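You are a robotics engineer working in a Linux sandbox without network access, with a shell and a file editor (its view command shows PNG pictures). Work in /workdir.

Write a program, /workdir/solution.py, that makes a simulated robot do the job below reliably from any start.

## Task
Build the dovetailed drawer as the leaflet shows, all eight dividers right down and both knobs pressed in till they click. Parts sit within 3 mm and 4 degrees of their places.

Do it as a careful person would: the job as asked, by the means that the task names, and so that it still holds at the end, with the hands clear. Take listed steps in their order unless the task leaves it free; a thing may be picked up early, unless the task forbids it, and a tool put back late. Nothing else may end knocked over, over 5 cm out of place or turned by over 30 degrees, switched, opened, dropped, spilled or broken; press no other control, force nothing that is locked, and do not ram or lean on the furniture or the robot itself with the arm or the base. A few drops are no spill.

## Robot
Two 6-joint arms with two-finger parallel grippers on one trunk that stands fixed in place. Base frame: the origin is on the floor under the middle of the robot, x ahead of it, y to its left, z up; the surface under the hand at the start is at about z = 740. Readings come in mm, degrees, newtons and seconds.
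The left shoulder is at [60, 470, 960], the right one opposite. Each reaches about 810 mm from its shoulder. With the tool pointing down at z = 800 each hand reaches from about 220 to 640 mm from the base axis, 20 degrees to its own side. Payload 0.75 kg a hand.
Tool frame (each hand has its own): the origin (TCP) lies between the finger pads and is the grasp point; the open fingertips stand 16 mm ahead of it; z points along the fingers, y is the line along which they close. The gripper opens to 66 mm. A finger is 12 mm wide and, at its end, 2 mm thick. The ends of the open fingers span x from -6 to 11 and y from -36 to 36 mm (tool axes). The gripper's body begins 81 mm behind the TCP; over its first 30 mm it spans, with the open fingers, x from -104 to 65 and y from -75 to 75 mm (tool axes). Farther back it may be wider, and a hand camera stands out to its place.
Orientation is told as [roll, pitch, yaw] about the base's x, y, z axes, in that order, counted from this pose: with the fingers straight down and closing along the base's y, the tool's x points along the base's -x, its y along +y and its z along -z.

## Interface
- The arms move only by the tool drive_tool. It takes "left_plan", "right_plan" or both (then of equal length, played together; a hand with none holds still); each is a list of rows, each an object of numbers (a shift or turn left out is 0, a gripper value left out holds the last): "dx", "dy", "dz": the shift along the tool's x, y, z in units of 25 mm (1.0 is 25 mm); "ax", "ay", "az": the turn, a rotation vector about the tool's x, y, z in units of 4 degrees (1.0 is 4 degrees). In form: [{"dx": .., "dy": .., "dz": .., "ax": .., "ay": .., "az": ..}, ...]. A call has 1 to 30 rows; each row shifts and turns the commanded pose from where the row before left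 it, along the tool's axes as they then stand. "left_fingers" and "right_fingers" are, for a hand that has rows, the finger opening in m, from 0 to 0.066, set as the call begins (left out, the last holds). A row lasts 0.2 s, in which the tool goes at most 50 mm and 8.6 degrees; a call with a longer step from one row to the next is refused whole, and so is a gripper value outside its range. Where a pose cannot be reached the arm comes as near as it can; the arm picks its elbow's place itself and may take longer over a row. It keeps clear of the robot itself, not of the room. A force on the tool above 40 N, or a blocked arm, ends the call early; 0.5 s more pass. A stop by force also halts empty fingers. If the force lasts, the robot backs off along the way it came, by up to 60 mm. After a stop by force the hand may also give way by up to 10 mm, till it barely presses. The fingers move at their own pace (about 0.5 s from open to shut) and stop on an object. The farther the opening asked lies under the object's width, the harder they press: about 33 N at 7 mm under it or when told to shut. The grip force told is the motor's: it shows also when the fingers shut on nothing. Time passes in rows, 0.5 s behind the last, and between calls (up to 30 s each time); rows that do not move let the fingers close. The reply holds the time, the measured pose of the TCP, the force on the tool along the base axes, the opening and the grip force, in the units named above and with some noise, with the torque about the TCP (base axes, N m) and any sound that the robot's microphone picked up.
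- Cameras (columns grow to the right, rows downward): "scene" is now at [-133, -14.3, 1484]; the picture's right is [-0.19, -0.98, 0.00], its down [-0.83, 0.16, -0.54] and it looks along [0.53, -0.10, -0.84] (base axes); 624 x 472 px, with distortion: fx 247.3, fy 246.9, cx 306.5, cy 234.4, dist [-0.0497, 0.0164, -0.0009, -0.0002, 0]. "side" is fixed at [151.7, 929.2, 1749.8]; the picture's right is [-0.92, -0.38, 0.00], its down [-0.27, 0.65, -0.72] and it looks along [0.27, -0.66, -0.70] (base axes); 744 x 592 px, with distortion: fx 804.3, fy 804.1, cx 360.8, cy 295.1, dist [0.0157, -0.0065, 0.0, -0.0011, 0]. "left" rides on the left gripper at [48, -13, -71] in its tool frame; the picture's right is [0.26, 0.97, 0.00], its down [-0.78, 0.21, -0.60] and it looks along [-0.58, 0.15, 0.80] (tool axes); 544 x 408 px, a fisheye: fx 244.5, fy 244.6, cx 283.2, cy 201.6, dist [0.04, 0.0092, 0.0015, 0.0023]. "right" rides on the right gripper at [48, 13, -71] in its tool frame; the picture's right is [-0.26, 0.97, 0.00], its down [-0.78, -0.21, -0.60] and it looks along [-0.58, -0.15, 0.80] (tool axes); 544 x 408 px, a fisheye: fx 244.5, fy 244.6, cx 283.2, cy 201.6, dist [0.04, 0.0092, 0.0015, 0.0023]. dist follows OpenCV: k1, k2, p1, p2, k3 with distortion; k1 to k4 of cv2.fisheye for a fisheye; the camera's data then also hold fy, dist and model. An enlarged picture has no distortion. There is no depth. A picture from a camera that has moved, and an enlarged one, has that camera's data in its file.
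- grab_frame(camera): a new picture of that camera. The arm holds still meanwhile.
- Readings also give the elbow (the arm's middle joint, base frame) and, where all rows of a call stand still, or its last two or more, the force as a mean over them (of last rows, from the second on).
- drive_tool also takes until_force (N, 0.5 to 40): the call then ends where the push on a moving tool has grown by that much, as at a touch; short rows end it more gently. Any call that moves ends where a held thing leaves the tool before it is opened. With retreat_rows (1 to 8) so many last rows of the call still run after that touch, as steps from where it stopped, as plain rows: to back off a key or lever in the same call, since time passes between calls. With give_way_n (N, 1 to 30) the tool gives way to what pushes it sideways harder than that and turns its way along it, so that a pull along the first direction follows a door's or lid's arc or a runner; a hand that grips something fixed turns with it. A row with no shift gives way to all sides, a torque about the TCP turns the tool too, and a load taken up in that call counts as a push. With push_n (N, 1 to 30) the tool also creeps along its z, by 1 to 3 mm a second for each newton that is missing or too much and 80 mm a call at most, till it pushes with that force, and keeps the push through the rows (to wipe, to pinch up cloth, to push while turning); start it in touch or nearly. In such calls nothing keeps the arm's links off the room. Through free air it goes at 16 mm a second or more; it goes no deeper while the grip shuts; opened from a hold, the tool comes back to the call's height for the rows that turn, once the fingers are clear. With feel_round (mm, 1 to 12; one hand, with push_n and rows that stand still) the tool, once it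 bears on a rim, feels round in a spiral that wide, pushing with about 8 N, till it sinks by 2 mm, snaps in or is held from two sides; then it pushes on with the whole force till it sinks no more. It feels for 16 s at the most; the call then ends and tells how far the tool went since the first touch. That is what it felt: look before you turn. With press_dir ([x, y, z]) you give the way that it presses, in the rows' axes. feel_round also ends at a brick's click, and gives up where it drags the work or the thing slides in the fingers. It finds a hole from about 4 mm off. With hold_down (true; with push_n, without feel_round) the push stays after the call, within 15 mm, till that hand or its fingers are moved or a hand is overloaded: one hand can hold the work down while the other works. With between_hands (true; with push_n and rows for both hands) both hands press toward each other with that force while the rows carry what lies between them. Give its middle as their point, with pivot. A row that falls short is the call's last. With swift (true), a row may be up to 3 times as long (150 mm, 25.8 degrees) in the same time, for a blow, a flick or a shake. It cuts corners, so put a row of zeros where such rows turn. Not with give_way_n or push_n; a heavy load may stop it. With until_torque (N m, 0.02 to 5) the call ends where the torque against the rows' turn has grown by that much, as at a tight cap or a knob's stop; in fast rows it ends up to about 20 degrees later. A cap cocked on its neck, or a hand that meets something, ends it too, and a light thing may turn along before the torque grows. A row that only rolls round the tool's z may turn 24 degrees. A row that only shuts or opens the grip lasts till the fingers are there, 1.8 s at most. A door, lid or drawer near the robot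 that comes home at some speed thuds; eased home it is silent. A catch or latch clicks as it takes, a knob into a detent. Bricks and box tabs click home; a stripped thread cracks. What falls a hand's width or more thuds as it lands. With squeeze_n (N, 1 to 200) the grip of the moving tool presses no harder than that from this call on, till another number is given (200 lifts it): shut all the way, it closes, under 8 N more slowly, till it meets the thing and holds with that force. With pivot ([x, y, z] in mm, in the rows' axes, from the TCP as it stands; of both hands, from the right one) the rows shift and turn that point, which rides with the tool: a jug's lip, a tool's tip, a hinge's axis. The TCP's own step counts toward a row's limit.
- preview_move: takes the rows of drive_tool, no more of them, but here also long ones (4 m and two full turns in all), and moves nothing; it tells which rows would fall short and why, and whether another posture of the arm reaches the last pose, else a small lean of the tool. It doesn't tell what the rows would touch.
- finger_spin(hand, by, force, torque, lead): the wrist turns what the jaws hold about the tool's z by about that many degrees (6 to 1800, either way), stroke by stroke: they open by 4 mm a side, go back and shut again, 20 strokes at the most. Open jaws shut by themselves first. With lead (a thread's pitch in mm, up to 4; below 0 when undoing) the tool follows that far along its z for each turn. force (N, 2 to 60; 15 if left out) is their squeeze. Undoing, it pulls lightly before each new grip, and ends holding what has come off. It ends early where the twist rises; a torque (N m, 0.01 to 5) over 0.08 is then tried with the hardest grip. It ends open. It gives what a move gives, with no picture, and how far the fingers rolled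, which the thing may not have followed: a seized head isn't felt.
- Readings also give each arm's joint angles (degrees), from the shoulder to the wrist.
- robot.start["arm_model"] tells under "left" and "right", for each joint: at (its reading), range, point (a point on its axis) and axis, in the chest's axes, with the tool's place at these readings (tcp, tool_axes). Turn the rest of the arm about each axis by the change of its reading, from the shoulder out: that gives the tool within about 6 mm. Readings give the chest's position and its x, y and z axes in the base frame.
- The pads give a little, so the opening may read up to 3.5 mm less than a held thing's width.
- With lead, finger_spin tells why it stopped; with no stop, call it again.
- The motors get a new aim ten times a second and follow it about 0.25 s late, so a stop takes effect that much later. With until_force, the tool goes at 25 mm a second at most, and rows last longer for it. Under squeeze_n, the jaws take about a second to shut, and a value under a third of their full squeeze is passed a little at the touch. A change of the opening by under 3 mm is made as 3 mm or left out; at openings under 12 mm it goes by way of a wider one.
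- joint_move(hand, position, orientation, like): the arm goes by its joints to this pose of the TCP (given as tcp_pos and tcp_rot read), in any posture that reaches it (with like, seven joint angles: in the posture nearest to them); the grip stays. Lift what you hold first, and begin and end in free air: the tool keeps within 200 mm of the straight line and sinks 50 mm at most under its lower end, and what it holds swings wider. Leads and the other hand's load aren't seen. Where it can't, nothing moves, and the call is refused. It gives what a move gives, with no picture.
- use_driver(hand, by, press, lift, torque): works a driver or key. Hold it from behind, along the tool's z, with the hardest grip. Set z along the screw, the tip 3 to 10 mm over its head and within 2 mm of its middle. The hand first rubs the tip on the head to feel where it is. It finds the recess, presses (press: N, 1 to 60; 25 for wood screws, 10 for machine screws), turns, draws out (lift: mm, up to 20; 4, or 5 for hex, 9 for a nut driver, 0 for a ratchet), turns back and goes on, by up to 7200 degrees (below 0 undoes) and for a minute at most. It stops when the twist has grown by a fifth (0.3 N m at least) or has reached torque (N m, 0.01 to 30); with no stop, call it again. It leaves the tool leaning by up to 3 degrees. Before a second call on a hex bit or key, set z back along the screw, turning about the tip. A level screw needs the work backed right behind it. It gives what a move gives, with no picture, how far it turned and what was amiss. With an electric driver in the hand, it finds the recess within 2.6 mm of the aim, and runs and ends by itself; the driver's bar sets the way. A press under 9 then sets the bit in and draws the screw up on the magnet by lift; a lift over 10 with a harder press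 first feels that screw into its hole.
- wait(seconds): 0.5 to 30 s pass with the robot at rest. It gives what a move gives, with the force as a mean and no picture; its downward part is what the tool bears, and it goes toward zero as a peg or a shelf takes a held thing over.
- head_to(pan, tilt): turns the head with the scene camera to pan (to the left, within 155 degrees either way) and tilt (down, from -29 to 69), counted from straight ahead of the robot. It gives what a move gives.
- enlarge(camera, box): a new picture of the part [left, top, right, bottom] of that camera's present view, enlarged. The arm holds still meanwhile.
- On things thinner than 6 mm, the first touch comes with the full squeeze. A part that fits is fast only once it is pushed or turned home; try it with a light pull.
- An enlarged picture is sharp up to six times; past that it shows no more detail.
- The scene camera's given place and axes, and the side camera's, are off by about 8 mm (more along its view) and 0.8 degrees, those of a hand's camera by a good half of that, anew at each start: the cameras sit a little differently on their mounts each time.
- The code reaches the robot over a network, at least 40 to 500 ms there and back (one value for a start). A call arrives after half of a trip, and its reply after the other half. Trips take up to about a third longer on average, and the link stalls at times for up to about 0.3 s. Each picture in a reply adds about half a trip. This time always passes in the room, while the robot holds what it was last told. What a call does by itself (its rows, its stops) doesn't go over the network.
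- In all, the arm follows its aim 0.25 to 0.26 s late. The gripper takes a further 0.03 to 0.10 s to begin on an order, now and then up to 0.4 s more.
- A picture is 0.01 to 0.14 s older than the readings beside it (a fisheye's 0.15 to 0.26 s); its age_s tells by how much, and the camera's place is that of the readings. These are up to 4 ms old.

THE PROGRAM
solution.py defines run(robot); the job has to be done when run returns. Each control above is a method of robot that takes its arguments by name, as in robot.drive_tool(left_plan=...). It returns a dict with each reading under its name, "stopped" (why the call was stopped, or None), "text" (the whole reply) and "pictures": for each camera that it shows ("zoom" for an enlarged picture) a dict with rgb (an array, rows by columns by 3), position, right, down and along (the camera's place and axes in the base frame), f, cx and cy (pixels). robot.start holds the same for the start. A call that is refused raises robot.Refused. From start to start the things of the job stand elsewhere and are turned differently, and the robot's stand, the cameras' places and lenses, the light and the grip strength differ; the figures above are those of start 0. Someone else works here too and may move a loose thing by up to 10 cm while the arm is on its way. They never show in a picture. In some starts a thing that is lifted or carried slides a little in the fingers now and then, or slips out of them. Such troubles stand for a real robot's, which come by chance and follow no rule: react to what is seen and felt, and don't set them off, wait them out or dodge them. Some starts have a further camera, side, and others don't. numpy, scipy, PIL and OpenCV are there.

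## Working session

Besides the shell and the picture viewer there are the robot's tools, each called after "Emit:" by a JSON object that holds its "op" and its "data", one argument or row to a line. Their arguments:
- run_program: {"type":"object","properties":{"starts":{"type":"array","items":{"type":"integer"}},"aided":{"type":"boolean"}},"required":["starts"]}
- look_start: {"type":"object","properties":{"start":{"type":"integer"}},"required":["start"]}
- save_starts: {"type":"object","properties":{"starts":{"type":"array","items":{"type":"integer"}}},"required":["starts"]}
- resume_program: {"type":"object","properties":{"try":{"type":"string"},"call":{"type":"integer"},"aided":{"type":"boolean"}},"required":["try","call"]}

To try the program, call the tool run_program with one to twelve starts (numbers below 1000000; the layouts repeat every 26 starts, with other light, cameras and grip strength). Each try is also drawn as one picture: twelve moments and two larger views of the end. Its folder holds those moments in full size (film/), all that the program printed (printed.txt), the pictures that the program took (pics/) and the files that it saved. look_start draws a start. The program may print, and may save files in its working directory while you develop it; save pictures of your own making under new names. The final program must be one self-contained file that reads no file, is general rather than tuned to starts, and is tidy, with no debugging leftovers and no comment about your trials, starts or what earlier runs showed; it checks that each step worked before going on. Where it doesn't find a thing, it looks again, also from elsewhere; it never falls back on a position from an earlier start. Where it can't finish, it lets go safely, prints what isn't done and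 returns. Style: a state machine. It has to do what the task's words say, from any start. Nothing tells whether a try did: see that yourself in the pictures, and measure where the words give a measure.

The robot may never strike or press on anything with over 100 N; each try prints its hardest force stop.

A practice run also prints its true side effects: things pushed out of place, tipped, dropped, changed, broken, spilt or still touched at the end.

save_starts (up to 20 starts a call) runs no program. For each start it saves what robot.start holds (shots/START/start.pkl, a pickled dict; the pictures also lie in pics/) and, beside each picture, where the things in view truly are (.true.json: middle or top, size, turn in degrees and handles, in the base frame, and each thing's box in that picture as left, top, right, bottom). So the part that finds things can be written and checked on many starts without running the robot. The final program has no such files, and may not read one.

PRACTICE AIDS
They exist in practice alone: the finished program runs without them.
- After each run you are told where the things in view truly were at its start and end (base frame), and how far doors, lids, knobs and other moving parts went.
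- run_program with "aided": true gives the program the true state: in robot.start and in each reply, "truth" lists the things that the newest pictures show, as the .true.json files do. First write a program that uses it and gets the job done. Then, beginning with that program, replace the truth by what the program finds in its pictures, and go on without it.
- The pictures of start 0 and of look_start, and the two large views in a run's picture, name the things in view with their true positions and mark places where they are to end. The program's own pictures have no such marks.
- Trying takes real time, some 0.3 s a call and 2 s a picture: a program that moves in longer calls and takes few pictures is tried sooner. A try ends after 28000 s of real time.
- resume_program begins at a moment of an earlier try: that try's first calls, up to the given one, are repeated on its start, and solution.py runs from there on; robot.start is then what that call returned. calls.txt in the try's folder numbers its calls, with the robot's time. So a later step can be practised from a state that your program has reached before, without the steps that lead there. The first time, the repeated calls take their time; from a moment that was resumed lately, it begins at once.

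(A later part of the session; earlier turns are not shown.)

```bash
cd /workdir/dev; cat a_head.py b_shapes.py
```

```text
"""Builds the dovetailed drawer of the leaflet with two arms.

Every part is a known solid. Its place is found by fitting the solid's edges to the pictures of the
head camera and the hand cameras; a held part is brought over its seat by looking at both together.
Lengths are in mm and angles in radians, unless a name says otherwise. Poses are 4 x 4 matrices.
"""
import cv2
import numpy as np
from scipy.spatial import ConvexHull
from scipy.spatial.transform import Rotation

DEG = np.pi / 180
EX, EY, EZ = np.eye(3)
TABLE = 740.0


# ---------------------------------------------------------------- poses

def turn(vector):
    """Rotation matrix of a rotation vector."""
    return cv2.Rodrigues(np.asarray(vector, float))[0]


def turn_of(matrix):
    """Rotation vector of a rotation matrix (or of a pose)."""
    return Rotation.from_matrix(matrix[:3, :3]).as_rotvec()


def pose(place=(0, 0, 0), axes=np.eye(3)):
    out = np.eye(4)
    out[:3, :3], out[:3, 3] = axes, place
    return out


def flat(x, y, z, yaw=0.0):
    return pose((x, y, z), turn(EZ * yaw))


def lifted(T, height):
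    return pose(EZ * height) @ T


def about(point, vector):
    """The motion that turns by a rotation vector about a point."""
    axes = turn(vector)
    return pose(point - axes @ point, axes)


def inverse(T):
    return np.linalg.inv(T)


def carry(T, points):
    return np.asarray(points, float) @ T[:3, :3].T + T[:3, 3]


def yaw_of(T):
    return np.arctan2(T[1, 0], T[0, 0])


def wrap(angle, period=2 * np.pi):
    return (angle + period / 2) % period - period / 2


def unit(v):
    return v / (np.linalg.norm(v, axis=-1, keepdims=True) + 1e-12)


def between(A, B, share):
    """The pose that lies this share of the way from A to B."""
    return pose(A[:3, 3] + share * (B[:3, 3] - A[:3, 3]),
                turn(share * turn_of(B[:3, :3] @ A[:3, :3].T)) @ A[:3, :3])


def apart(A, B):
    """Distance and angle between two poses."""
    return np.linalg.norm(A[:3, 3] - B[:3, 3]), np.linalg.norm(turn_of(A[:3, :3] @ B[:3, :3].T))


def nudged(T, step):
    """The pose moved by a shift and a turn in the base's axes."""
    return pose(T[:3, 3] + step[:3], turn(step[3:]) @ T[:3, :3])


def twist(A, B):
    """Shift and turn from one pose to another, in the base's axes."""
    return np.r_[B[:3, 3] - A[:3, 3], turn_of(B[:3, :3] @ A[:3, :3].T)]


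# ---------------------------------------------------------------- solids

class Solid:
    """A union of convex pieces, with points spread along its outer edges."""

    STEP = 1.5

    def __init__(self, pieces, rings=(), edges=True, top=None):
        self.corners = [np.array(p, float) for p in pieces]
        hulls = [ConvexHull(c) for c in self.corners]
        planes = [h.equations[np.unique(h.equations.round(4), axis=0, return_index=True)[1]] for h in hulls]
        self.planes = np.vstack(planes)
        self.first = np.cumsum([0] + [len(p) for p in planes[:-1]])
        cloud = np.vstack(self.corners)
        self.low, self.high = cloud.min(0), cloud.max(0)
        self.top = top or self.high[2]
        if edges:
            rows = [self.true_edges(np.concatenate([self.edge_points(h) for h in hulls]))]
            rows += [self.ring_points(*ring) for ring in rings]
            self.point, self.along, self.normal1, self.normal2, self.into1, self.into2 = \
                np.concatenate(rows).transpose(1, 0, 2)
            self.rank = (np.arange(len(self.point)) * 0.618034) % 1

    def edge_points(self, hull):
        rows = []
        for i, simplex in enumerate(hull.simplices):
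            for k, j in enumerate(hull.neighbors[i]):
                n1, n2 = hull.equations[i, :3], hull.equations[j, :3]
                if j < i or n1 @ n2 > 0.9999:
                    continue
                a, b = hull.points[np.delete(simplex, k)]
                count = max(1, round(np.linalg.norm(b - a) / self.STEP))
                into1, into2 = -unit(n2 - n1 * (n1 @ n2)), -unit(n1 - n2 * (n1 @ n2))
                rows += [(a + (b - a) * (s + 0.5) / count, unit(b - a), n1, n2, into1, into2) for s in range(count)]
        return np.array(rows)

    def true_edges(self, rows):
        """Drops the points where another piece covers an edge or carries one of its faces on."""
        point, _, n1, n2, into1, into2 = rows.transpose(1, 0, 2)
        probes = [point - 0.3 * into1 - 0.02 * n1, point - 0.3 * into2 - 0.02 * n2, point + 0.2 * unit(n1 + n2)]
        return rows[np.all([self.depth(p) > 0 for p in probes], axis=0)]

    @staticmethod
    def ring_points(centre, normal, radius):
        """The rim of a round hole in a face."""
        angle = np.arange(24)[:, None] * np.pi / 12
        out = np.cos(angle) * EZ + np.sin(angle) * np.cross(normal, EZ)
        face = np.tile(normal, (24, 1))
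        return np.stack([centre + radius * out, np.cross(face, out), face, face, out, -out], axis=1)

    def depth(self, points):
        """About the distance of points from the solid; below 0 inside."""
        height = points @ self.planes[:, :3].T + self.planes[:, 3]
        return np.maximum.reduceat(height, self.first, axis=1).min(1)

    def first_hit(self, eye, points, grow=0.0):
        """Where the rays from the eye through the points enter the solid (1 is at the point)."""
        out = np.full(len(points), np.inf)
        rays = points - eye
        with np.errstate(divide="ignore", invalid="ignore"):
            a, b = (self.low - grow - 0.1 - eye) / rays, (self.high + grow + 0.1 - eye) / rays
            near = np.maximum(np.minimum(a, b).max(1), 0) < np.maximum(a, b).min(1)
            if near.any():
                slope = rays[near] @ self.planes[:, :3].T + 1e-12
                cut = (grow - self.planes[:, 3] - self.planes[:, :3] @ eye) / slope
                enter = np.maximum.reduceat(np.where(slope < 0, cut, -np.inf), self.first, axis=1)
                leave = np.minimum.reduceat(np.where(slope > 0, cut, np.inf), self.first, axis=1)
                out[near] = np.where((enter < leave) & (enter > 0), enter, np.inf).min(1)
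        return out


def box(xs, ys, zs):
    return [(x, y, z) for x in xs for y in ys for z in zs]


def spans(start, end, centres, width):
    """What is left of start..end between cuts of this width."""
    marks = [start] + [c + s * width / 2 for c in centres for s in (-1, 1)] + [end]
    return list(zip(marks[::2], marks[1::2]))


def mirrored(pieces):
    return pieces + [[(-x, y, z) for x, y, z in piece] for piece in pieces]


# A board's frame lies in the middle of its underside, with x along it and y toward its grooves.
WALL, FLOOR, DIVIDER = 56.0, 11.0, 38.0
SIDE_AT, SHOULDER = 121.0, 75.0
LONG_AT, SHORT_AT = np.arange(-1, 2) * 39.0, np.arange(-2, 3) * 118 / 3
HOLE_AT, HOLE_HEIGHT, PEG = 59.0, 29.0, 11.0
SLOT_PITCH, SLOT_FLOOR = 35.0, 8.0
TIP = 16.0
THICKNESS = dict(side=12.0, back=16.0, face=18.0, long=6.0, short=6.0, knob=24.0)


def bottom_solid():
    across = (-SHOULDER, SHOULDER)
    tongues = box((-118.8, 118.8), across, (6, FLOOR)) + box((-120, 120), across, (7, FLOOR - 1))
    return Solid([box((-115, 115), across, (0, 6)), tongues])


def side_solid():
    def wall(start, end, ys, foot):
        return box((start, end), ys, (foot, WALL - 5)) + box(np.clip((start, end), -73.3, 73.3), ys, [WALL])

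    pieces = [box((-SHOULDER, SHOULDER), (-6, 6), (0, 5.6)), wall(-SHOULDER, SHOULDER, (-6, 0.6), 0),
              wall(-SHOULDER, SHOULDER, (-6, 3), 11.4)]
    pieces += [wall(start, end, (-6, 6), 11.4) for start, end in spans(-SHOULDER, SHOULDER, LONG_AT, 7)]
    tail = box([73.3], (-2.95, 2.95), (0, WALL - 5)) + box([84], (-5.6, 5.6), (0, WALL - 5))
    tail += box([73.3], (-1.75, 1.75), [WALL]) + box([82.4], (-3.95, 3.95), [WALL])
    return Solid(pieces + mirrored([tail]))


def board_solid(thickness, rings=()):
    """The back or the face."""
    t, z = thickness / 2, (0, WALL)
    floor = t - 9.4
    pieces = [box((-140, 140), (-t, floor), z), box((-100, 100), (-t, t - 3), z)]
    pieces += [box(x, (-t, t), z) for x in spans(-100, 100, SHORT_AT, 7)]
    cheeks = [box([SIDE_AT + s * 3.8], [t], z) + box([SIDE_AT + s * 6.2], [floor], z) + box([end], (floor, t), z)
              for s, end in ((-1, 100), (1, 140))]
    return Solid(pieces + mirrored(cheeks), rings)


def divider_solid(half, notches, notched_on_top):
    t, c = (-3, 3), 1.45
    pieces = [box((-half, half), t, (c, 18.5)) + box((c - half, half - c), t, [0])]
    pieces += [box((a, b), t, (18.5, DIVIDER - c)) + box((a + c, b - c), t, [DIVIDER])
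               for a, b in spans(-half, half, notches, 6.9)]
    return Solid(pieces if notched_on_top else [[(x, y, DIVIDER - z) for x, y, z in p] for p in pieces])


def slots(count):
    return (np.arange(count) - (count - 1) / 2) * SLOT_PITCH


def holder_solid(half, count):
    edge = slots(count)[-1] + 16
    ribs = [box((-half, half), y, (0, 18)) for y in spans(-edge, edge, slots(count), 7)]
    return Solid([box((-half, half), (-edge, edge), (0, SLOT_FLOOR))] + ribs)


def knob_solid():
    """Along x, the peg ahead; the origin is where the peg leaves the flange."""
    profile = [[(PEG, 3.4), (PEG - 1.6, 5), (0, 5)], [(0, 12), (-3, 12), (-7, 7)], [(-7, 7), (-11, 7)],
               [(-11, 7), (-16, 12), (-22, 12), (-26, 8)]]
    angles = np.arange(24) * np.pi / 12
    return Solid([[(x, r * np.cos(a), r * np.sin(a)) for x, r in part for a in angles] for part in profile])


def tray_solid():
    rails = [box((-24, 24), (y - 2, y + 2), (8, 13)) for y in (-43, -17, 17, 43)]
    return Solid([box((-28, 28), (-60, 60), (0, 8))] + rails, top=8)


def finger_corners(side):
    """In the tool's axes, with the pad at y = 0: the blade, and the knuckle behind it."""
    blade = box((-2.4, 7.5), (0, 1.7 * side), [TIP]) + box((-24.3, 19.6), (6 * side, 28.5 * side), [-45])
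    return blade, box((-25, 28), (6 * side, 35 * side), (-81, -40))


def finger_solid(side):
    """The blade alone, with the edges of its front part."""
    solid = Solid(finger_corners(side)[:1])
    solid.rank[solid.point[:, 2] < -35] = np.inf
    return solid


def shade(*pieces):
    """A solid that only hides things or stands in the way."""
    return Solid(pieces, edges=False)


BLADES = {side: finger_solid(side) for side in (-1, 1)}
FINGERS = {side: shade(*finger_corners(side)) for side in (-1, 1)}
PALM = shade(box((-35, 35), (-75, 75), (-111, -81)), box((-104, -35), (-30, 30), (-135, -81)),
             box((-40, 65), (-40, 40), (-215, -83)))
LINK = shade(box((-35, 35), (-40, 40), (-30, 330)))
DECK = shade(box((-300, 178), (-700, 700), (700, 832)))
SOLIDS = dict(
    bottom=bottom_solid(), side=side_solid(), back=board_solid(THICKNESS["back"]),
    face=board_solid(THICKNESS["face"], [(np.array([x, -9, HOLE_HEIGHT]), -EY, 5.0) for x in (-HOLE_AT, HOLE_AT)]),
    long=divider_solid(117.6, SHORT_AT, True), short=divider_solid(77.7, LONG_AT, False), knob=knob_solid(),
    long_holder=holder_solid(100, 3), short_holder=holder_solid(65, 5), tray=tray_solid())


class Body:
    """A solid at a place."""

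    def __init__(self, kind, T, solid=None):
        self.kind, self.T, self.solid = kind, T, solid or SOLIDS[kind]

    def corners(self, margin=0.0):
        return carry(self.T, box(*np.c_[self.solid.low - margin, self.solid.high + margin]))
```

```bash
cd /workdir/dev; cat i_build.py z_dev.py; cat /tmp/x.py; cat mk.sh rs.sh
```

```text
# ---------------------------------------------------------------- the job

class Job:
    """A seat in the drawer, given in the bottom's frame, and the part that is to go there."""

    HOSTS = dict(side=["bottom"], back=["side"], face=["side"], knob=["face"], long=["side"], short=["back", "face"])

    def __init__(self, name, kind, place):
        self.name, self.kind, self.place = name, kind, place
        self.part = self.grasp = None

    def seat(self, built):
        """The seat's pose: each of its ends lies where the part that takes it truly stands."""
        ends, half = [], SOLIDS[self.kind].high[0]
        for end in carry(self.place, [(-half, 0, 0), (half, 0, 0)]):
            host = min((body for body in built if body.kind in self.HOSTS[self.kind]),
                       key=lambda body: np.linalg.norm(body.place[:3, 3] - end))
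            ends.append(carry(host.T @ inverse(host.place), end))
        x, y, _ = ends[1] - ends[0]
        return flat(*np.mean(ends, axis=0)[:2], TABLE + self.place[2, 3], np.arctan2(y, x))


def leaflet():
    """The seats in the leaflet's order. The face goes to the robot's right."""
    quarter, front = np.pi / 2, SHOULDER + THICKNESS["face"]
    return ([Job("the far side", "side", flat(SIDE_AT, 0, 0, quarter)),
             Job("the near side", "side", flat(-SIDE_AT, 0, 0, -quarter)),
             Job("the back", "back", flat(0, SHOULDER + THICKNESS["back"] / 2, 0, np.pi)),
             Job("the face", "face", flat(0, -SHOULDER - THICKNESS["face"] / 2, 0))]
            + [Job(f"knob {k + 1}", "knob", flat(x, -front, HOLE_HEIGHT, quarter)) for k, x in enumerate((HOLE_AT, -HOLE_AT))]
            + [Job(f"long divider {k + 1}", "long", flat(0, y, FLOOR)) for k, y in enumerate(LONG_AT)]
            + [Job(f"short divider {k + 1}", "short", flat(x, 0, FLOOR, quarter)) for k, x in enumerate(SHORT_AT[::-1])])


class Builder:
    """The state machine: each state does a step, checks it, and returns the next state."""

    def __init__(self, robot):
        self.rig = Rig(robot)
        self.bench = Bench(self.rig)
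        self.jobs, self.arm, self.drags = leaflet(), None, 0

    @property
    def job(self):
        return self.jobs[0]

    @property
    def seat(self):
        return self.job.seat(self.bench.built) @ self.job.grasp.flip

    @staticmethod
    def rest_pose(arm):
        return flat(330, arm.side * 560, 1040, arm.side * 20 * DEG) @ pose(axes=DOWN)

    def use(self, arm):
        """Sends the other arm out of the way."""
        if self.arm not in (None, arm):
            self.arm.travel(self.rest_pose(self.arm))
        self.arm = arm
        return arm

    def begin(self):
        for arm in self.rig.arms:
            arm.jump(self.rest_pose(arm))
        self.bench.aim_head()
        return self.survey

    def survey(self):
        self.use(None)
        self.bench.survey()
        return self.slide_bottom

    def slide_bottom(self):
        bottom, drag = self.bench.bottom, Sliding(self.bench).plan()
        if drag is None or self.drags >= 9:
            bottom.T, bottom.place = flat(*bottom.T[:3, 3], wrap(yaw_of(bottom.T), np.pi)), np.eye(4)
            return self.choose
        self.drags += 1
        start, end, expected = drag
        reach = {arm: max(np.linalg.norm((p - arm.chain.shoulder)[:2]) for p in (start, end)) for arm in self.rig.arms}
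        arm = self.use(min(reach, key=lambda arm: reach[arm] - 25 * (arm is self.arm)))
        outward = np.arctan2(*((start + end) / 2 - arm.chain.shoulder)[1::-1])
        axes = turn(EZ * outward) @ turn(-EY * np.arcsin(max(0, reach[arm] - 555) / 216)) @ DOWN
        touch = pose(start, axes) @ pose(-EZ * TIP)
        arm.travel(arm.overhead(touch), opening=0)
        self.bench.look(arm, [bottom])
        arm.line(lifted(touch, 12))
        arm.line(touch, 5, learning=0)
        arm.send([arm.aim] * 3, push_n=12)
        shares = np.linspace(0, 1, int(np.linalg.norm(end - start) / 8) + 3)[1:]
        arm.send([pose((end - start) * share) @ arm.aim for share in np.r_[shares, 1]], push_n=12)
        arm.back_off(EZ * 100)
        bottom.T = expected
        self.bench.locate([bottom], 60)
        return self.slide_bottom

    def choose(self):
        if not self.jobs:
            return self.finish
        job, bench, options = self.job, self.bench, []
        for part in bench.bodies:
            if part.kind == job.kind and part not in bench.built:
                grasp = Grasp.plan(self.rig.arms, part, job.seat(bench.built), bench.bodies)
                options += [(grasp, part)] if grasp else []
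        if not options:
            raise Trouble(f"no hand can take a part for {job.name}")
        job.grasp, job.part = min(options, key=lambda option: option[0].cost)
        return self.reach

    def reach(self):
        part, grasp = self.job.part, self.job.grasp
        arm = self.use(grasp.arm)
        arm.travel(arm.overhead(part.T @ grasp.hold), grasp.opening)
        self.bench.look(arm, [part])
        return self.take

    def take(self):
        arm, part, grasp = self.arm, self.job.part, self.job.grasp
        above = part.T[2, 3] + part.solid.high[2] + 6 - arm.lowest(part.T @ grasp.hold)
        arm.line(lifted(part.T @ grasp.hold, above), 10)
        self.bench.look(arm, doubts={part: leeway(np.array([1.5, 0.5, 0]), np.array([0, 0, 0.3]))})
        arm.line(part.T @ grasp.hold, 6)
        arm.set_fingers(0)
        if not -4.5 < arm.opening - THICKNESS[part.kind] < 1.5:
            raise Trouble(f"the fingers missed the {part.kind}")
        self.bench.take_out(part)
        arm.held, arm.grip = part, inverse(grasp.hold)
        arm.line(arm.overhead(arm.pose), 12)
        self.bench.look(arm)
        return self.bring

    def tool_for(self, shift=(0, 0, 0)):
        """The tool's pose at which the held part lies at its seat, shifted in the seat's axes."""
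        return self.seat @ pose(shift) @ inverse(self.arm.grip)

    def offset(self):
        """Where the part lies from its seat, in the seat's axes."""
        T = inverse(self.seat) @ self.job.part.T
        return np.r_[T[:3, 3], turn_of(T)]

    @property
    def onward(self):
        """The way across the seat in which the part is to come: boards from outside, dividers from the arm's side."""
        seat = self.seat
        return EY if self.job.kind in BOARDS else EY * np.sign((seat[:3, 3] - self.arm.chain.shoulder) @ seat[:3, 1])

    def bring(self):
        arm, kind = self.arm, self.job.kind
        shift = dict(side=-20 * EY, knob=-30 * EX).get(kind, -10 * self.onward)
        arm.travel(arm.overhead(self.tool_for(shift)))
        self.bench.look(arm, [self.job.part] + self.bench.built)
        return dict(side=self.push_side, back=self.slide_board, face=self.slide_board, knob=self.start_knob).get(kind, self.slide_down)

    def move(self, shift, step=2.0, learning=0.0):
        """Moves the held part to a place near its seat; gives where it has got to."""
        self.arm.line(self.tool_for(shift), step, learning=learning)
        return self.offset()

    def home_in(self, via, shift, tolerance=0.5):
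        self.arm.home_in(self.tool_for(via), self.tool_for(shift), np.r_[tolerance, tolerance, 0.8, [0.35 * DEG] * 3])
        return self.offset()

    def look(self, head=True):
        self.bench.look(self.arm, [self.job.part] + self.bench.built if head else ())
        return self.offset()

    def end_heights(self):
        """How high the part's two ends stand over its seat."""
        half = self.job.part.solid.high[0]
        return carry(inverse(self.seat) @ self.job.part.T, [(-half, 0, 0), (half, 0, 0)])[:, 2]

    def push_side(self):
        self.move((0, -16, 9), 10, 0.3)
        self.look()
        self.home_in((0, -15, 7), (0, -11, 2), 0.7)
        self.move((0, -9, -1.2), 1.5)
        self.move((0, 5, -1.2))
        self.look()
        return self.release

    def slide_board(self):
        self.move((0, -7, WALL + 9), 6, 0.3)
        self.look()
        self.home_in((0, -7, WALL + 9), (0, -3.5, WALL + 2))
        self.move((0, -1, WALL - 7), 1.5)
        self.look()
        print('ends',self.end_heights())
        if self.end_heights().max() > WALL - 2.5:
            raise Trouble(f"{self.job.name} stands on the rim")
        gap = (inverse(self.seat) @ self.bench.bottom.T)[1, 3] - SHOULDER - self.job.part.solid.high[1]
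        print('gap',gap)
        self.move((0, min(0, gap) - 2, -2), 4)
        self.move((0, 2, -2), 1)
        self.look()
        return self.release

    def slide_down(self):
        arm, job, onward = self.arm, self.job, self.onward
        entry = WALL - job.place[2, 3]
        self.move(EZ * (entry + 7) - 8 * onward, 6)
        self.look()
        return self.release

    def start_knob(self):
        self.move((-22, 0, 5), 10, 0.3)
        self.look()
        self.home_in((-21, 0, 2), (-13, 0, 0))
        self.look()
        self.home_in((-21, 0, 2), (-13, 0, 0))
        self.move((0, 0, 0), 1.5)
        self.look()
        return self.release

    def release(self):
        arm, job = self.arm, self.job
        arm.set_fingers(job.grasp.release)
        arm.held, job.part.place = None, job.place @ job.grasp.flip
        self.bench.built.append(job.part)
        arm.line(arm.overhead(arm.pose), 10)
        return self.check

    def check(self):
        job = self.job
        job.part.T = self.seat
        doubt = leeway(np.array([5, 0.5, 0.5]), 1) if job.kind == "knob" else leeway(np.array([1, 1, 3]), np.array([0, 1.5, 0.4]))
        self.bench.look(self.arm, self.bench.built, {job.part: doubt})
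        print('checked',self.offset()*D6)
        if job.kind != "knob":
            job.part.T = flat(*job.part.T[:2, 3], self.seat[2, 3], yaw_of(job.part.T))
        elif self.offset()[0] < -0.7:
            return self.pinch_knob
        self.jobs.pop(0)
        return self.choose

    def pinch_knob(self):
        """One finger goes inside the face and one behind the knob, so that the drawer isn't pushed along."""
        arm, knob = self.arm, self.job.part
        inner, outer = THICKNESS["face"], self.offset()[0] + knob.solid.low[0]
        holds = [self.seat @ pose(((inner + outer) / 2, 0, -6), turn(EX * tilt * DEG) @ turn(EZ * yaw) @ DOWN) @ pose((-2.5, 0, -TIP))
                 for yaw in (np.pi / 2, -np.pi / 2) for tilt in (0, -10, 10, -20, 20)]
        hold = min(holds, key=lambda T: arm.strain(lifted(T, 50)) + 10 * (1 + T[2, 2]))
        arm.travel(arm.overhead(hold), 66)
        self.bench.look(arm, self.bench.built)
        arm.line(hold, 6)
        arm.set_fingers(0, 6)
        print('pinch',arm.opening,self.rig.reply['text'][:600], list(self.rig.reply))
        arm.set_fingers(66)
        arm.line(arm.overhead(hold), 10)
        return self.check

    def finish(self):
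        self.use(None)
        return None


def run(robot):
    state = Builder(robot).begin
    while state:
        state = state()

# ================================================================ dev harness
import pickle,time,io,os,traceback
np.set_printoptions(precision=1,suppress=True,linewidth=200,floatmode='fixed',sign=' ')
D6=np.array([1,1,1,1/DEG,1/DEG,1/DEG])
class Proxy:
    def __init__(s,robot,n): s.r,s.n,s.start,s.Refused=robot,n,robot.start,robot.Refused
    def __getattr__(s,k):
        f=getattr(s.r,k)
        def g(**a):
            s.n+=1; r=f(**a)
            if r.get('stopped'): print('   STOP',s.n,r['stopped'])
            for key in r:
                if 'sound' in key or 'heard' in key: print('   SOUND',s.n,key,r[key])
            return r
        return g
def _shared():
    d={('solid',k):v for k,v in SOLIDS.items()}
    d.update({('cls',k):v for k,v in globals().items() if isinstance(v,type) and v.__module__==__name__})
    d.update({('f',k):v for k,v in FINGERS.items()}); d.update({('palm',0):PALM,('link',0):LINK,('deck',0):DECK})
    return d
def dump(state,robot,name):
    ids={id(v):k for k,v in _shared().items()}; ids[id(robot)]=('robot',0)
    class P(pickle.Pickler):
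        def persistent_id(s,o):
            if isinstance(o,np.ndarray) and o.ndim==3 and o.size>1e5: return ('big',0)
            return ids.get(id(o))
    with open(name,'wb') as f: P(f).dump(state)
def undump(f,robot):
    d=_shared(); d['robot',0]=robot; d['big',0]=None
    class U(pickle.Unpickler):
        def persistent_load(s,k): return d[tuple(k)]
    return U(f).load()
def draw(view,fit):
    im=np.clip(view.rgb,0,255).astype(np.uint8)[:,:,::-1].copy()
    for e in fit.edges:
        if e.view is view:
            for (u,v),s in zip(view.pixels(e.points()),e.support()):
                cv2.circle(im,(int(u*16),int(v*16)),12,(0,255,0) if s>.5 else (255,255,0) if s>.2 else (0,0,255),-1,cv2.LINE_AA,4)
    return im
CUR={}
def status():
    b=CUR.get('b'); o=''
    try:
        if b.arm and b.arm.held: o=' off '+str(b.offset()*D6)
    except Exception: pass
    return o
_look=Bench.look
def look(self,arm,*a,**k):
    T0,G0,t=arm.pose,arm.grip,time.time(); n=self.rig.robot.n
    if DUMP_LOOKS: dump((self,arm,a,k),self.rig.robot,f'lk_{n:04d}.pkl')
    fit=_look(self,arm,*a,**k)
    part=CUR['b'].jobs[0].part if CUR['b'].jobs else None
    print('  look',n,'corr',twist(T0,arm.pose)*D6,'sup',' '.join('%.2f'%fit.support(view=v)[0] for v in fit.views),*(['part %.2f/%d'%fit.support(part)] if part else []),*(['grip',twist(np.eye(4),arm.grip@inverse(G0))*D6] if arm.held else []),status(),'%.0fs'%(time.time()-t))
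    ims=[draw(v,fit) for v in fit.views]; h=ims[0].shape[0]
    cv2.imwrite(f'L_{n:04d}.jpg',np.hstack([cv2.resize(i,(i.shape[1]*h//i.shape[0],h),interpolation=cv2.INTER_AREA) for i in ims]),[1,88])
    return fit
Bench.look=look
_follow=Arm.follow
def follow(self,path,*a,**k):
    q0=self.q
    try: _follow(self,path,*a,**k)
    finally:
        with open('moves.txt','a') as f: f.write(repr((self.rig.robot.n,self.hand,k.get('learning',.3)>0,self.held.kind if self.held else '',[np.round(v/DEG,3).tolist() for v in (q0,path[-1],self.q,self.chain.joints(self.aim),self.heading*DEG)]))+'\n')
        if VERBOSE: print('  move',self.rig.robot.n,self.hand[0],len(path),'miss',twist(self.calibration.tool(path[-1]),self.pose)*D6,'F',self.force.round(),'w',self.opening,status())
Arm.follow=follow
VERBOSE=True; DUMP_LOOKS=True; RESUME=None; STOP=lambda b,state:False; PATCH=lambda b,state:state
def run(robot):
    t=time.time()
    if RESUME:
        robot=Proxy(robot,RESUME[1]); state=undump(io.BytesIO(RESUME[0]),robot); b=state.__self__
        state=PATCH(b,state)
    else:
        robot=Proxy(robot,0); b=Builder(robot); state=b.begin
    CUR['b']=b
    while state and not STOP(b,state):
        dump(state,robot,f'ck_{robot.n:04d}_{state.__name__}.pkl')
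        print(f'[{robot.n}] {state.__name__}',b.jobs[0].name if b.jobs else '','t=%.0f real=%.0f'%(b.rig.reply['t'],time.time()-t))
        if state.__name__=='reach':
            g=b.job.grasp; print('  grasp',g.arm.hand,'tilt %.0f at %.0f open %.0f/%.0f cost %.1f'%(np.arcsin(g.hold[0,2])/DEG,carry(g.hold,(2.5,0,TIP))[0],g.opening,g.release,g.cost))
        try: state=b.step(state) if hasattr(b,'step') else state()
        except Exception:
            print(traceback.format_exc()[-900:]); break
    print('END real %.0f'%(time.time()-t),[(p.kind,(twist(p.place,inverse(b.bench.bottom.T)@p.T)*D6)) for p in b.bench.built[1:]] if VERBOSE else '')
STOP=lambda b,s: len(b.jobs)<=9 or b.rig.robot.n>260
#!/bin/bash
# mk.sh [extra files] : builds solution.py
cd /workdir/dev; cat [a-y]_*.py "$@" > ../solution.py; python -m py_compile ../solution.py && wc -l ../solution.py
#!/bin/bash
# rs.sh checkpoint.pkl [extra python file] : builds a solution.py that resumes from the checkpoint
cd /workdir; python - "$1" > /tmp/resume.py <<'P'
import sys,base64,zlib,os
f=sys.argv[1]; n=int(os.path.basename(f).split('_')[1])
print("import base64,zlib\nRESUME=(zlib.decompress(base64.b64decode(%r)),%d)"%(base64.b64encode(zlib.compress(open(f,'rb').read())),n))
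P
dev/mk.sh z_dev.py /tmp/resume.py $2
```

```bash
cd /workdir/dev; cat c_vision.py
```

```text
# ---------------------------------------------------------------- pictures

class Frame:
    """A pose that a fit may move, such as a camera's; pictures taken from one place share it."""

    def __init__(self, T):
        self.T = T


def camera_pose(picture):
    axes = np.array([picture["right"], picture["down"], picture["along"]]).T
    return pose(picture["position"], Rotation.from_matrix(axes).as_matrix())


class View:
    """One picture with its lens. Screens are bodies that may hide things, but are not looked for."""

    def __init__(self, picture, camera, screens=()):
        self.camera, self.screens = camera, list(screens)
        self.rgb = cv2.GaussianBlur(picture["rgb"].astype(np.float32), (0, 0), 0.6)
        self.height, self.width = self.rgb.shape[:2]
        self.focal = np.array([picture["f"], picture.get("fy", picture["f"])])
        self.centre = np.array([picture["cx"], picture["cy"]]) + PIXEL_SHIFT
        self.model, self.dist = picture.get("model"), picture.get("dist")
        self.chamfer = None

    def pixels(self, points):
        """Columns and rows of base-frame points; far outside the picture for what the lens can't see."""
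        x, y, z = carry(inverse(self.camera.T), points).T
        k = self.dist
        if self.model == "fisheye":
            radius = np.hypot(x, y) + 1e-9
            angle = np.arctan2(radius, z)
            seen = angle < 66 * DEG
            scale = angle * np.polyval([k[3], k[2], k[1], k[0], 1], angle ** 2) / radius
            x, y = x * scale, y * scale
        else:
            seen = np.hypot(x, y) < 2.5 * z
            x, y = x / np.where(seen, z, 1e3), y / np.where(seen, z, 1e3)
            if self.model == "radial":
                r2 = x * x + y * y
                gain = np.polyval([k[4], k[1], k[0], 1], r2)
                x, y = (x * gain + 2 * k[2] * x * y + k[3] * (r2 + 2 * x * x),
                        y * gain + k[2] * (r2 + 2 * y * y) + 2 * k[3] * x * y)
        return np.where(seen[:, None], np.c_[x, y] * self.focal + self.centre, -1e4)

    def slopes(self, points):
        """How the pixels move with the points: n x 2 x 3."""
        here = self.pixels(points)
        return np.stack([self.pixels(points + 0.01 * e) - here for e in np.eye(3)], axis=2).clip(-1, 1) * 100

    def inside(self, uv, margin=0):
        return ((uv >= margin) & (uv < np.array([self.width, self.height]) - 1 - margin)).all(-1)

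    def colours(self, uv):
        """The picture at pixels given as rows x columns x 2."""
        uv = uv.astype(np.float32)
        return cv2.remap(self.rgb, uv[..., 0], uv[..., 1], cv2.INTER_LINEAR, borderMode=cv2.BORDER_REPLICATE)

    def edge_distances(self):
        """Pixels to the nearest edge, by its sort (outline, lit crease) and by the way that it faces."""
        if self.chamfer is None:
            smooth = cv2.GaussianBlur(self.rgb, (0, 0), 0.7)
            maps = []
            for feature, least in ((woodness(smooth), 0.03), (np.log(smooth.sum(2) + 60), 0.025)):
                gx, gy = (cv2.Sobel(feature, cv2.CV_32F, i, 1 - i) * 125 for i in (1, 0))
                found = cv2.Canny(gx.astype(np.int16), gy.astype(np.int16), least * 700, least * 1000, L2gradient=True) > 0
                facing = np.arctan2(-gy[found], -gx[found])
                for k in range(FACINGS):
                    blank = np.ones(found.shape, np.uint8)
                    blank[found] = np.abs(wrap(facing - k * 2 * np.pi / FACINGS)) > 22 * DEG
                    distance = cv2.distanceTransform(blank, cv2.DIST_L2, 3)
                    distance[[0, -1]] = distance[:, [0, -1]] = 255
                    maps.append(np.minimum(distance, 255).astype(np.uint8))
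            self.chamfer = np.array(maps)
        return self.chamfer

    def hits(self, bodies, points, grow=0.0):
        eye = self.camera.T[:3, 3]
        out = np.full(len(points), np.inf)
        for body in bodies:
            back = inverse(body.T)
            out = np.minimum(out, body.solid.first_hit(carry(back, eye), carry(back, points), grow))
        return out


PIXEL_SHIFT = -0.5
FACINGS = 16


def woodness(rgb):
    """Higher on every wood, pale or dark, than on the grey table and the robot."""
    rgb = rgb + 15
    return np.log(rgb[..., 0] / rgb[..., 2]) + 0.3 * np.log(rgb.sum(-1))


class Edges:
    """The points of a body's edges that a view should show, and the edges that it shows near them."""

    OUTLINE, LIT, OTHER = range(3)

    def __init__(self, view, body, others, spacing):
        self.view, self.body = view, body
        solid, axes, eye = body.solid, body.T[:3, :3], view.camera.T[:3, 3]
        sight = unit(carry(inverse(body.T), eye) - solid.point)
        facing1, facing2 = (sight * solid.normal1).sum(1), (sight * solid.normal2).sum(1)
        bend = (solid.normal1 * solid.normal2).sum(1)
        outline = np.minimum(facing1, facing2) < 0
        crease = ((bend < 0.85) | (bend > 0.9999)) & (body.kind != "finger")
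        keep = (np.maximum(facing1, facing2) > 0) & (outline | crease)
        points = carry(body.T, solid.point)
        uv = view.pixels(points)
        step = view.pixels(points + solid.along @ axes.T * 0.01) - uv
        length = np.linalg.norm(step, axis=1) * 100 * solid.STEP
        index = np.flatnonzero(keep & view.inside(uv, 4) & (solid.rank * spacing < length) & (length < 100))
        bodies = [body] + [b for b in others if b is not body]
        reach = np.linalg.norm(points[index] - eye, axis=1)
        index = index[(view.hits(bodies, points[index], -0.1) > 1 - 0.5 / reach)
                      & (view.hits(view.screens, points[index]) > 1)]

        # The normal points away from the face that is seen (of an outline) or lit (of a crease).
        up1, up2 = solid.normal1[index] @ axes[2], solid.normal2[index] @ axes[2]
        outline = outline[index]
        first = np.where(outline, facing1[index] > facing2[index], up1 >= up2)
        into = np.where(first[:, None], solid.into1[index], solid.into2[index]) @ axes.T
        points, slopes = points[index], view.slopes(points[index])
        normal = unit(step[index][:, ::-1] * (1, -1))
        normal *= -np.sign(np.einsum("ni,nij,nj->n", normal, slopes, into) + 1e-9)[:, None]
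        across = np.einsum("ni,nij->nj", normal, slopes)
        beyond = points + across * 3 / ((across ** 2).sum(1, keepdims=True) + 1e-9)
        clear = np.isinf(view.hits(bodies, beyond))
        lit = ~outline & ((np.abs(up1 - up2) > 0.5) | (bend[index] > 0.9999))
        self.sort = np.where(outline & clear, self.OUTLINE, np.where(lit, self.LIT, self.OTHER))
        self.local, self.normal, self.origin = solid.point[index], normal, uv[index]
        self.scale = np.linalg.norm(across, axis=1)

    def __len__(self):
        return len(self.local)

    def points(self):
        return carry(self.body.T, self.local)

    def search(self, radius):
        """Finds the four clearest edges across each point, within so many pixels."""
        steps = np.arange(-radius - 2, radius + 3)
        line = self.origin[:, None] + steps[:, None] * self.normal[:, None]
        tangent = self.normal[:, None, ::-1] * (1, -1)
        rgb = sum(self.view.colours(line + k * tangent) for k in (-1.5, 0, 1.5)) / 3
        change = rgb[:, :-2] - rgb[:, 2:]
        size = np.linalg.norm(change, axis=2)
        level = np.linalg.norm(rgb[:, 1:-1], axis=2) + 60
        light = rgb.sum(2)
        wood = -light if self.body.kind == "finger" else woodness(rgb)
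        agree = np.select([self.sort[:, None] == self.OUTLINE, self.sort[:, None] == self.LIT],
                          [wood[:, :-4] > wood[:, 4:], light[:, :-4] > light[:, 4:]], True)
        before, here, after = size[:, :-2], size[:, 1:-1], size[:, 2:]
        contrast = here / level[:, 1:-1]
        strength = contrast ** 2 / (contrast ** 2 + 0.08 ** 2) * np.where(agree, 1, 0.1)
        strength *= (here >= before) & (here > after) & self.view.inside(line[:, 2:-2], 1)
        offset = steps[2:-2] + 0.5 * (before - after) / (before - 2 * here + after - 1e-6)
        best = np.argsort(-strength, axis=1)[:, :4]
        self.strength = np.take_along_axis(strength, best, 1)
        self.offset = np.where(self.strength > 0, np.take_along_axis(offset, best, 1), 1e3)

    def misses(self):
        """Pixels from each point to each of the edges found across it."""
        return self.offset - ((self.view.pixels(self.points()) - self.origin) * self.normal).sum(1)[:, None]

    def support(self, tolerance=1.0):
        """From 0 to 1 for each point: how well the picture bears it out."""
        width = np.maximum(tolerance, 0.25 * self.scale)[:, None]
        return (self.strength * np.exp(-0.5 * (self.misses() / width) ** 2)).max(1)


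def leeway(shift=0.0, turn_deg=0.0):
    """Freedoms along and about three axes, each column as long as its likely size."""
    sizes = np.r_[np.ones(3) * shift, np.ones(3) * turn_deg * DEG]
    return np.diag(sizes)[:, sizes > 0]


class Fit:
    """Moves bodies and cameras, within given freedoms, till the bodies' edges lie on the pictures' edges."""

    def __init__(self, views, bodies, others=()):
        self.views, self.bodies = list(views), list(bodies)
        self.everything = self.bodies + [b for b in others if b not in self.bodies]
        self.groups, self.home, self.edges, self.frames = [], {}, [], []
        self.value, self.covariance = np.zeros(0), np.zeros((0, 0))

    def free(self, members, frame, freedoms):
        """Lets the members move together in the frame's axes; gives the place of the new unknowns."""
        columns = slice(len(self.value), len(self.value) + freedoms.shape[1])
        self.groups.append((list(members), frame.copy(), freedoms, columns))
        self.value = np.r_[self.value, np.zeros(freedoms.shape[1])]
        for member in members:
            self.home.setdefault(member, member.T)
        return columns

    def slide(self, members, shift, yaw_deg):
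        """Lets the members move together on the table."""
        T = self.home.get(members[0], members[0].T)
        frame = flat(*T[:3, 3], yaw_of(T))
        return self.free(members, frame, leeway(np.r_[np.ones(2) * shift, 0], np.array([0, 0, yaw_deg])))

    def apply(self, value):
        """Groups that were named first carry those named later."""
        self.value, self.frames = value, []
        moved = {member: np.eye(4) for member in self.home}
        for members, frame, freedoms, columns in self.groups:
            twist = freedoms @ value[columns]
            motion = frame @ pose(twist[:3], turn(twist[3:])) @ inverse(frame)
            self.frames.append(moved[members[0]] @ frame @ pose(twist[:3]))
            for member in members:
                moved[member] = moved[member] @ motion
        for member, motion in moved.items():
            member.T = motion @ self.home[member]

    def undo(self):
        self.apply(np.zeros(len(self.value)))

    def motion(self, points, body, camera=None):
        """How points of the body move against the camera with each freedom: n x 3 x freedoms."""
        out = np.zeros((len(points), 3, len(self.value)))
        for (members, _, freedoms, columns), frame in zip(self.groups, self.frames):
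            sign = (body in members) - (camera in members)
            if sign:
                shifts, spins = frame[:3, :3] @ freedoms[:3], frame[:3, :3] @ freedoms[3:]
                swing = np.cross(spins.T, (points - frame[:3, 3])[:, None]).transpose(0, 2, 1)
                out[:, :, columns] = sign * (shifts + swing)
        return out

    def gather(self, spacing):
        self.apply(self.value)
        found = [Edges(view, body, self.everything, spacing) for view in self.views for body in self.bodies]
        self.edges = [e for e in found if len(e)]
        return bool(self.edges)

    def pixel_motion(self, edges):
        points = edges.points()
        return edges.view.slopes(points) @ self.motion(points, edges.body, edges.view.camera)

    def seek(self, count=3000, tolerances=(10, 6, 4, 2.5), first=None):
        """A coarse search over the whole of the freedoms (or of the first ones), by a swarm of guesses."""
        if not self.gather(9):
            return self
        tables, stiffness = [], 0
        stride = 1 + sum(len(e) for e in self.edges) // 700
        for edges in self.edges:
            use = np.flatnonzero(edges.sort != Edges.OTHER)[::stride]
            layer = np.round(np.arctan2(edges.normal[use, 1], edges.normal[use, 0]) / (2 * np.pi) * FACINGS)
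            J = self.pixel_motion(edges)[use, :, :first].astype(np.float32)
            if edges.body.kind == "finger":
                layer = (layer + FACINGS / 2) % FACINGS + FACINGS
            else:
                layer = layer % FACINGS + FACINGS * edges.sort[use]
            tables.append((edges.view, layer.astype(int), edges.origin[use], J))
            across = np.einsum("ni,nij->nj", edges.normal[use], J)
            stiffness = stiffness + across.T @ across
        total = max(1, sum(len(table[1]) for table in tables))
        dice, start = np.random.default_rng(0), self.value[:first]
        swarm = dice.normal(size=(count, len(start))) * dice.uniform(0.3, 1.5, (count, 1))
        swarm[0] = start
        for tolerance in tolerances:
            score = -0.003 * (swarm ** 2).sum(1) * total
            step = (swarm - start).astype(np.float32).T
            for view, layer, origin, J in tables:
                u = (origin[:, :1] + 0.5 + J[:, 0] @ step).clip(0, view.width - 1).astype(int)
                v = (origin[:, 1:] + 0.5 + J[:, 1] @ step).clip(0, view.height - 1).astype(int)
                worth = np.maximum(0, 1 - np.arange(256, dtype=np.float32) / tolerance)
                score += worth[view.edge_distances()[layer[:, None], v, u]].sum(0)
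            best = swarm[np.argsort(-score)[:40]]
            spread = np.linalg.inv(2 * np.eye(len(start)) + stiffness / total / (0.4 * tolerance) ** 2)
            noise = dice.normal(size=(count // 3, len(start))) @ np.linalg.cholesky(spread).T
            swarm = np.vstack([best, best[np.arange(len(noise)) % len(best)] + noise * dice.uniform(0.2, 1, (len(noise), 1))])
        self.apply(np.r_[swarm[0], self.value[len(start):]])
        return self

    def refine(self, widths=(6, 3, 1.5, 0.8)):
        """Pulls each point to the edges near it, with a reach (in pixels) that narrows step by step."""
        self.covariance = np.eye(len(self.value))
        for stage, width in enumerate(widths):
            if stage in (0, len(widths) - 2):
                if not self.gather(5):
                    return self
                for edges in self.edges:
                    edges.search(int(2.5 * width + 3))
            rows = [np.einsum("ni,nij->nj", e.normal, self.pixel_motion(e)) for e in self.edges]
            for _ in range(5):
                normal, pull = np.eye(len(self.value)), -self.value
                for edges, J in zip(self.edges, rows):
                    reach = np.maximum(width, 0.2 * edges.scale)
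                    miss = edges.misses()
                    odds = edges.strength * np.exp(-0.5 * (miss / reach[:, None]) ** 2)
                    odds /= odds.sum(1, keepdims=True) + 0.15
                    trust = np.where(edges.sort == Edges.OTHER, 0.15, 0.3) / reach ** 2
                    normal += (J.T * (trust * odds.sum(1))) @ J
                    pull += J.T @ (trust * (odds * miss).sum(1))
                self.apply(self.value + np.linalg.solve(normal, pull))
            self.covariance = np.linalg.inv(normal)
        return self

    def solve(self, first=None, bias=0.0):
        """Refines both from the start and from a search, and keeps the better; the bias favours the first."""
        results = []
        for search in (False, True):
            self.undo()
            fit = self.seek(first=first).refine() if search else self.refine((3, 2, 1.2, 0.8))
            results.append((fit.support()[0] - 0.001 * self.value @ self.value - bias * search,
                            self.value, self.edges, self.covariance))
        _, value, self.edges, self.covariance = max(results, key=lambda result: result[0])
        self.apply(value)
        return self

    def support(self, body=None, view=None):
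        """The share of the expected edge points that the pictures bear out, and their number."""
        parts = [e.support() for e in self.edges if body in (None, e.body) and view in (None, e.view)]
        scores = np.concatenate(parts) if parts else np.zeros(0)
        return scores.sum() / max(len(scores), 1), len(scores)
```

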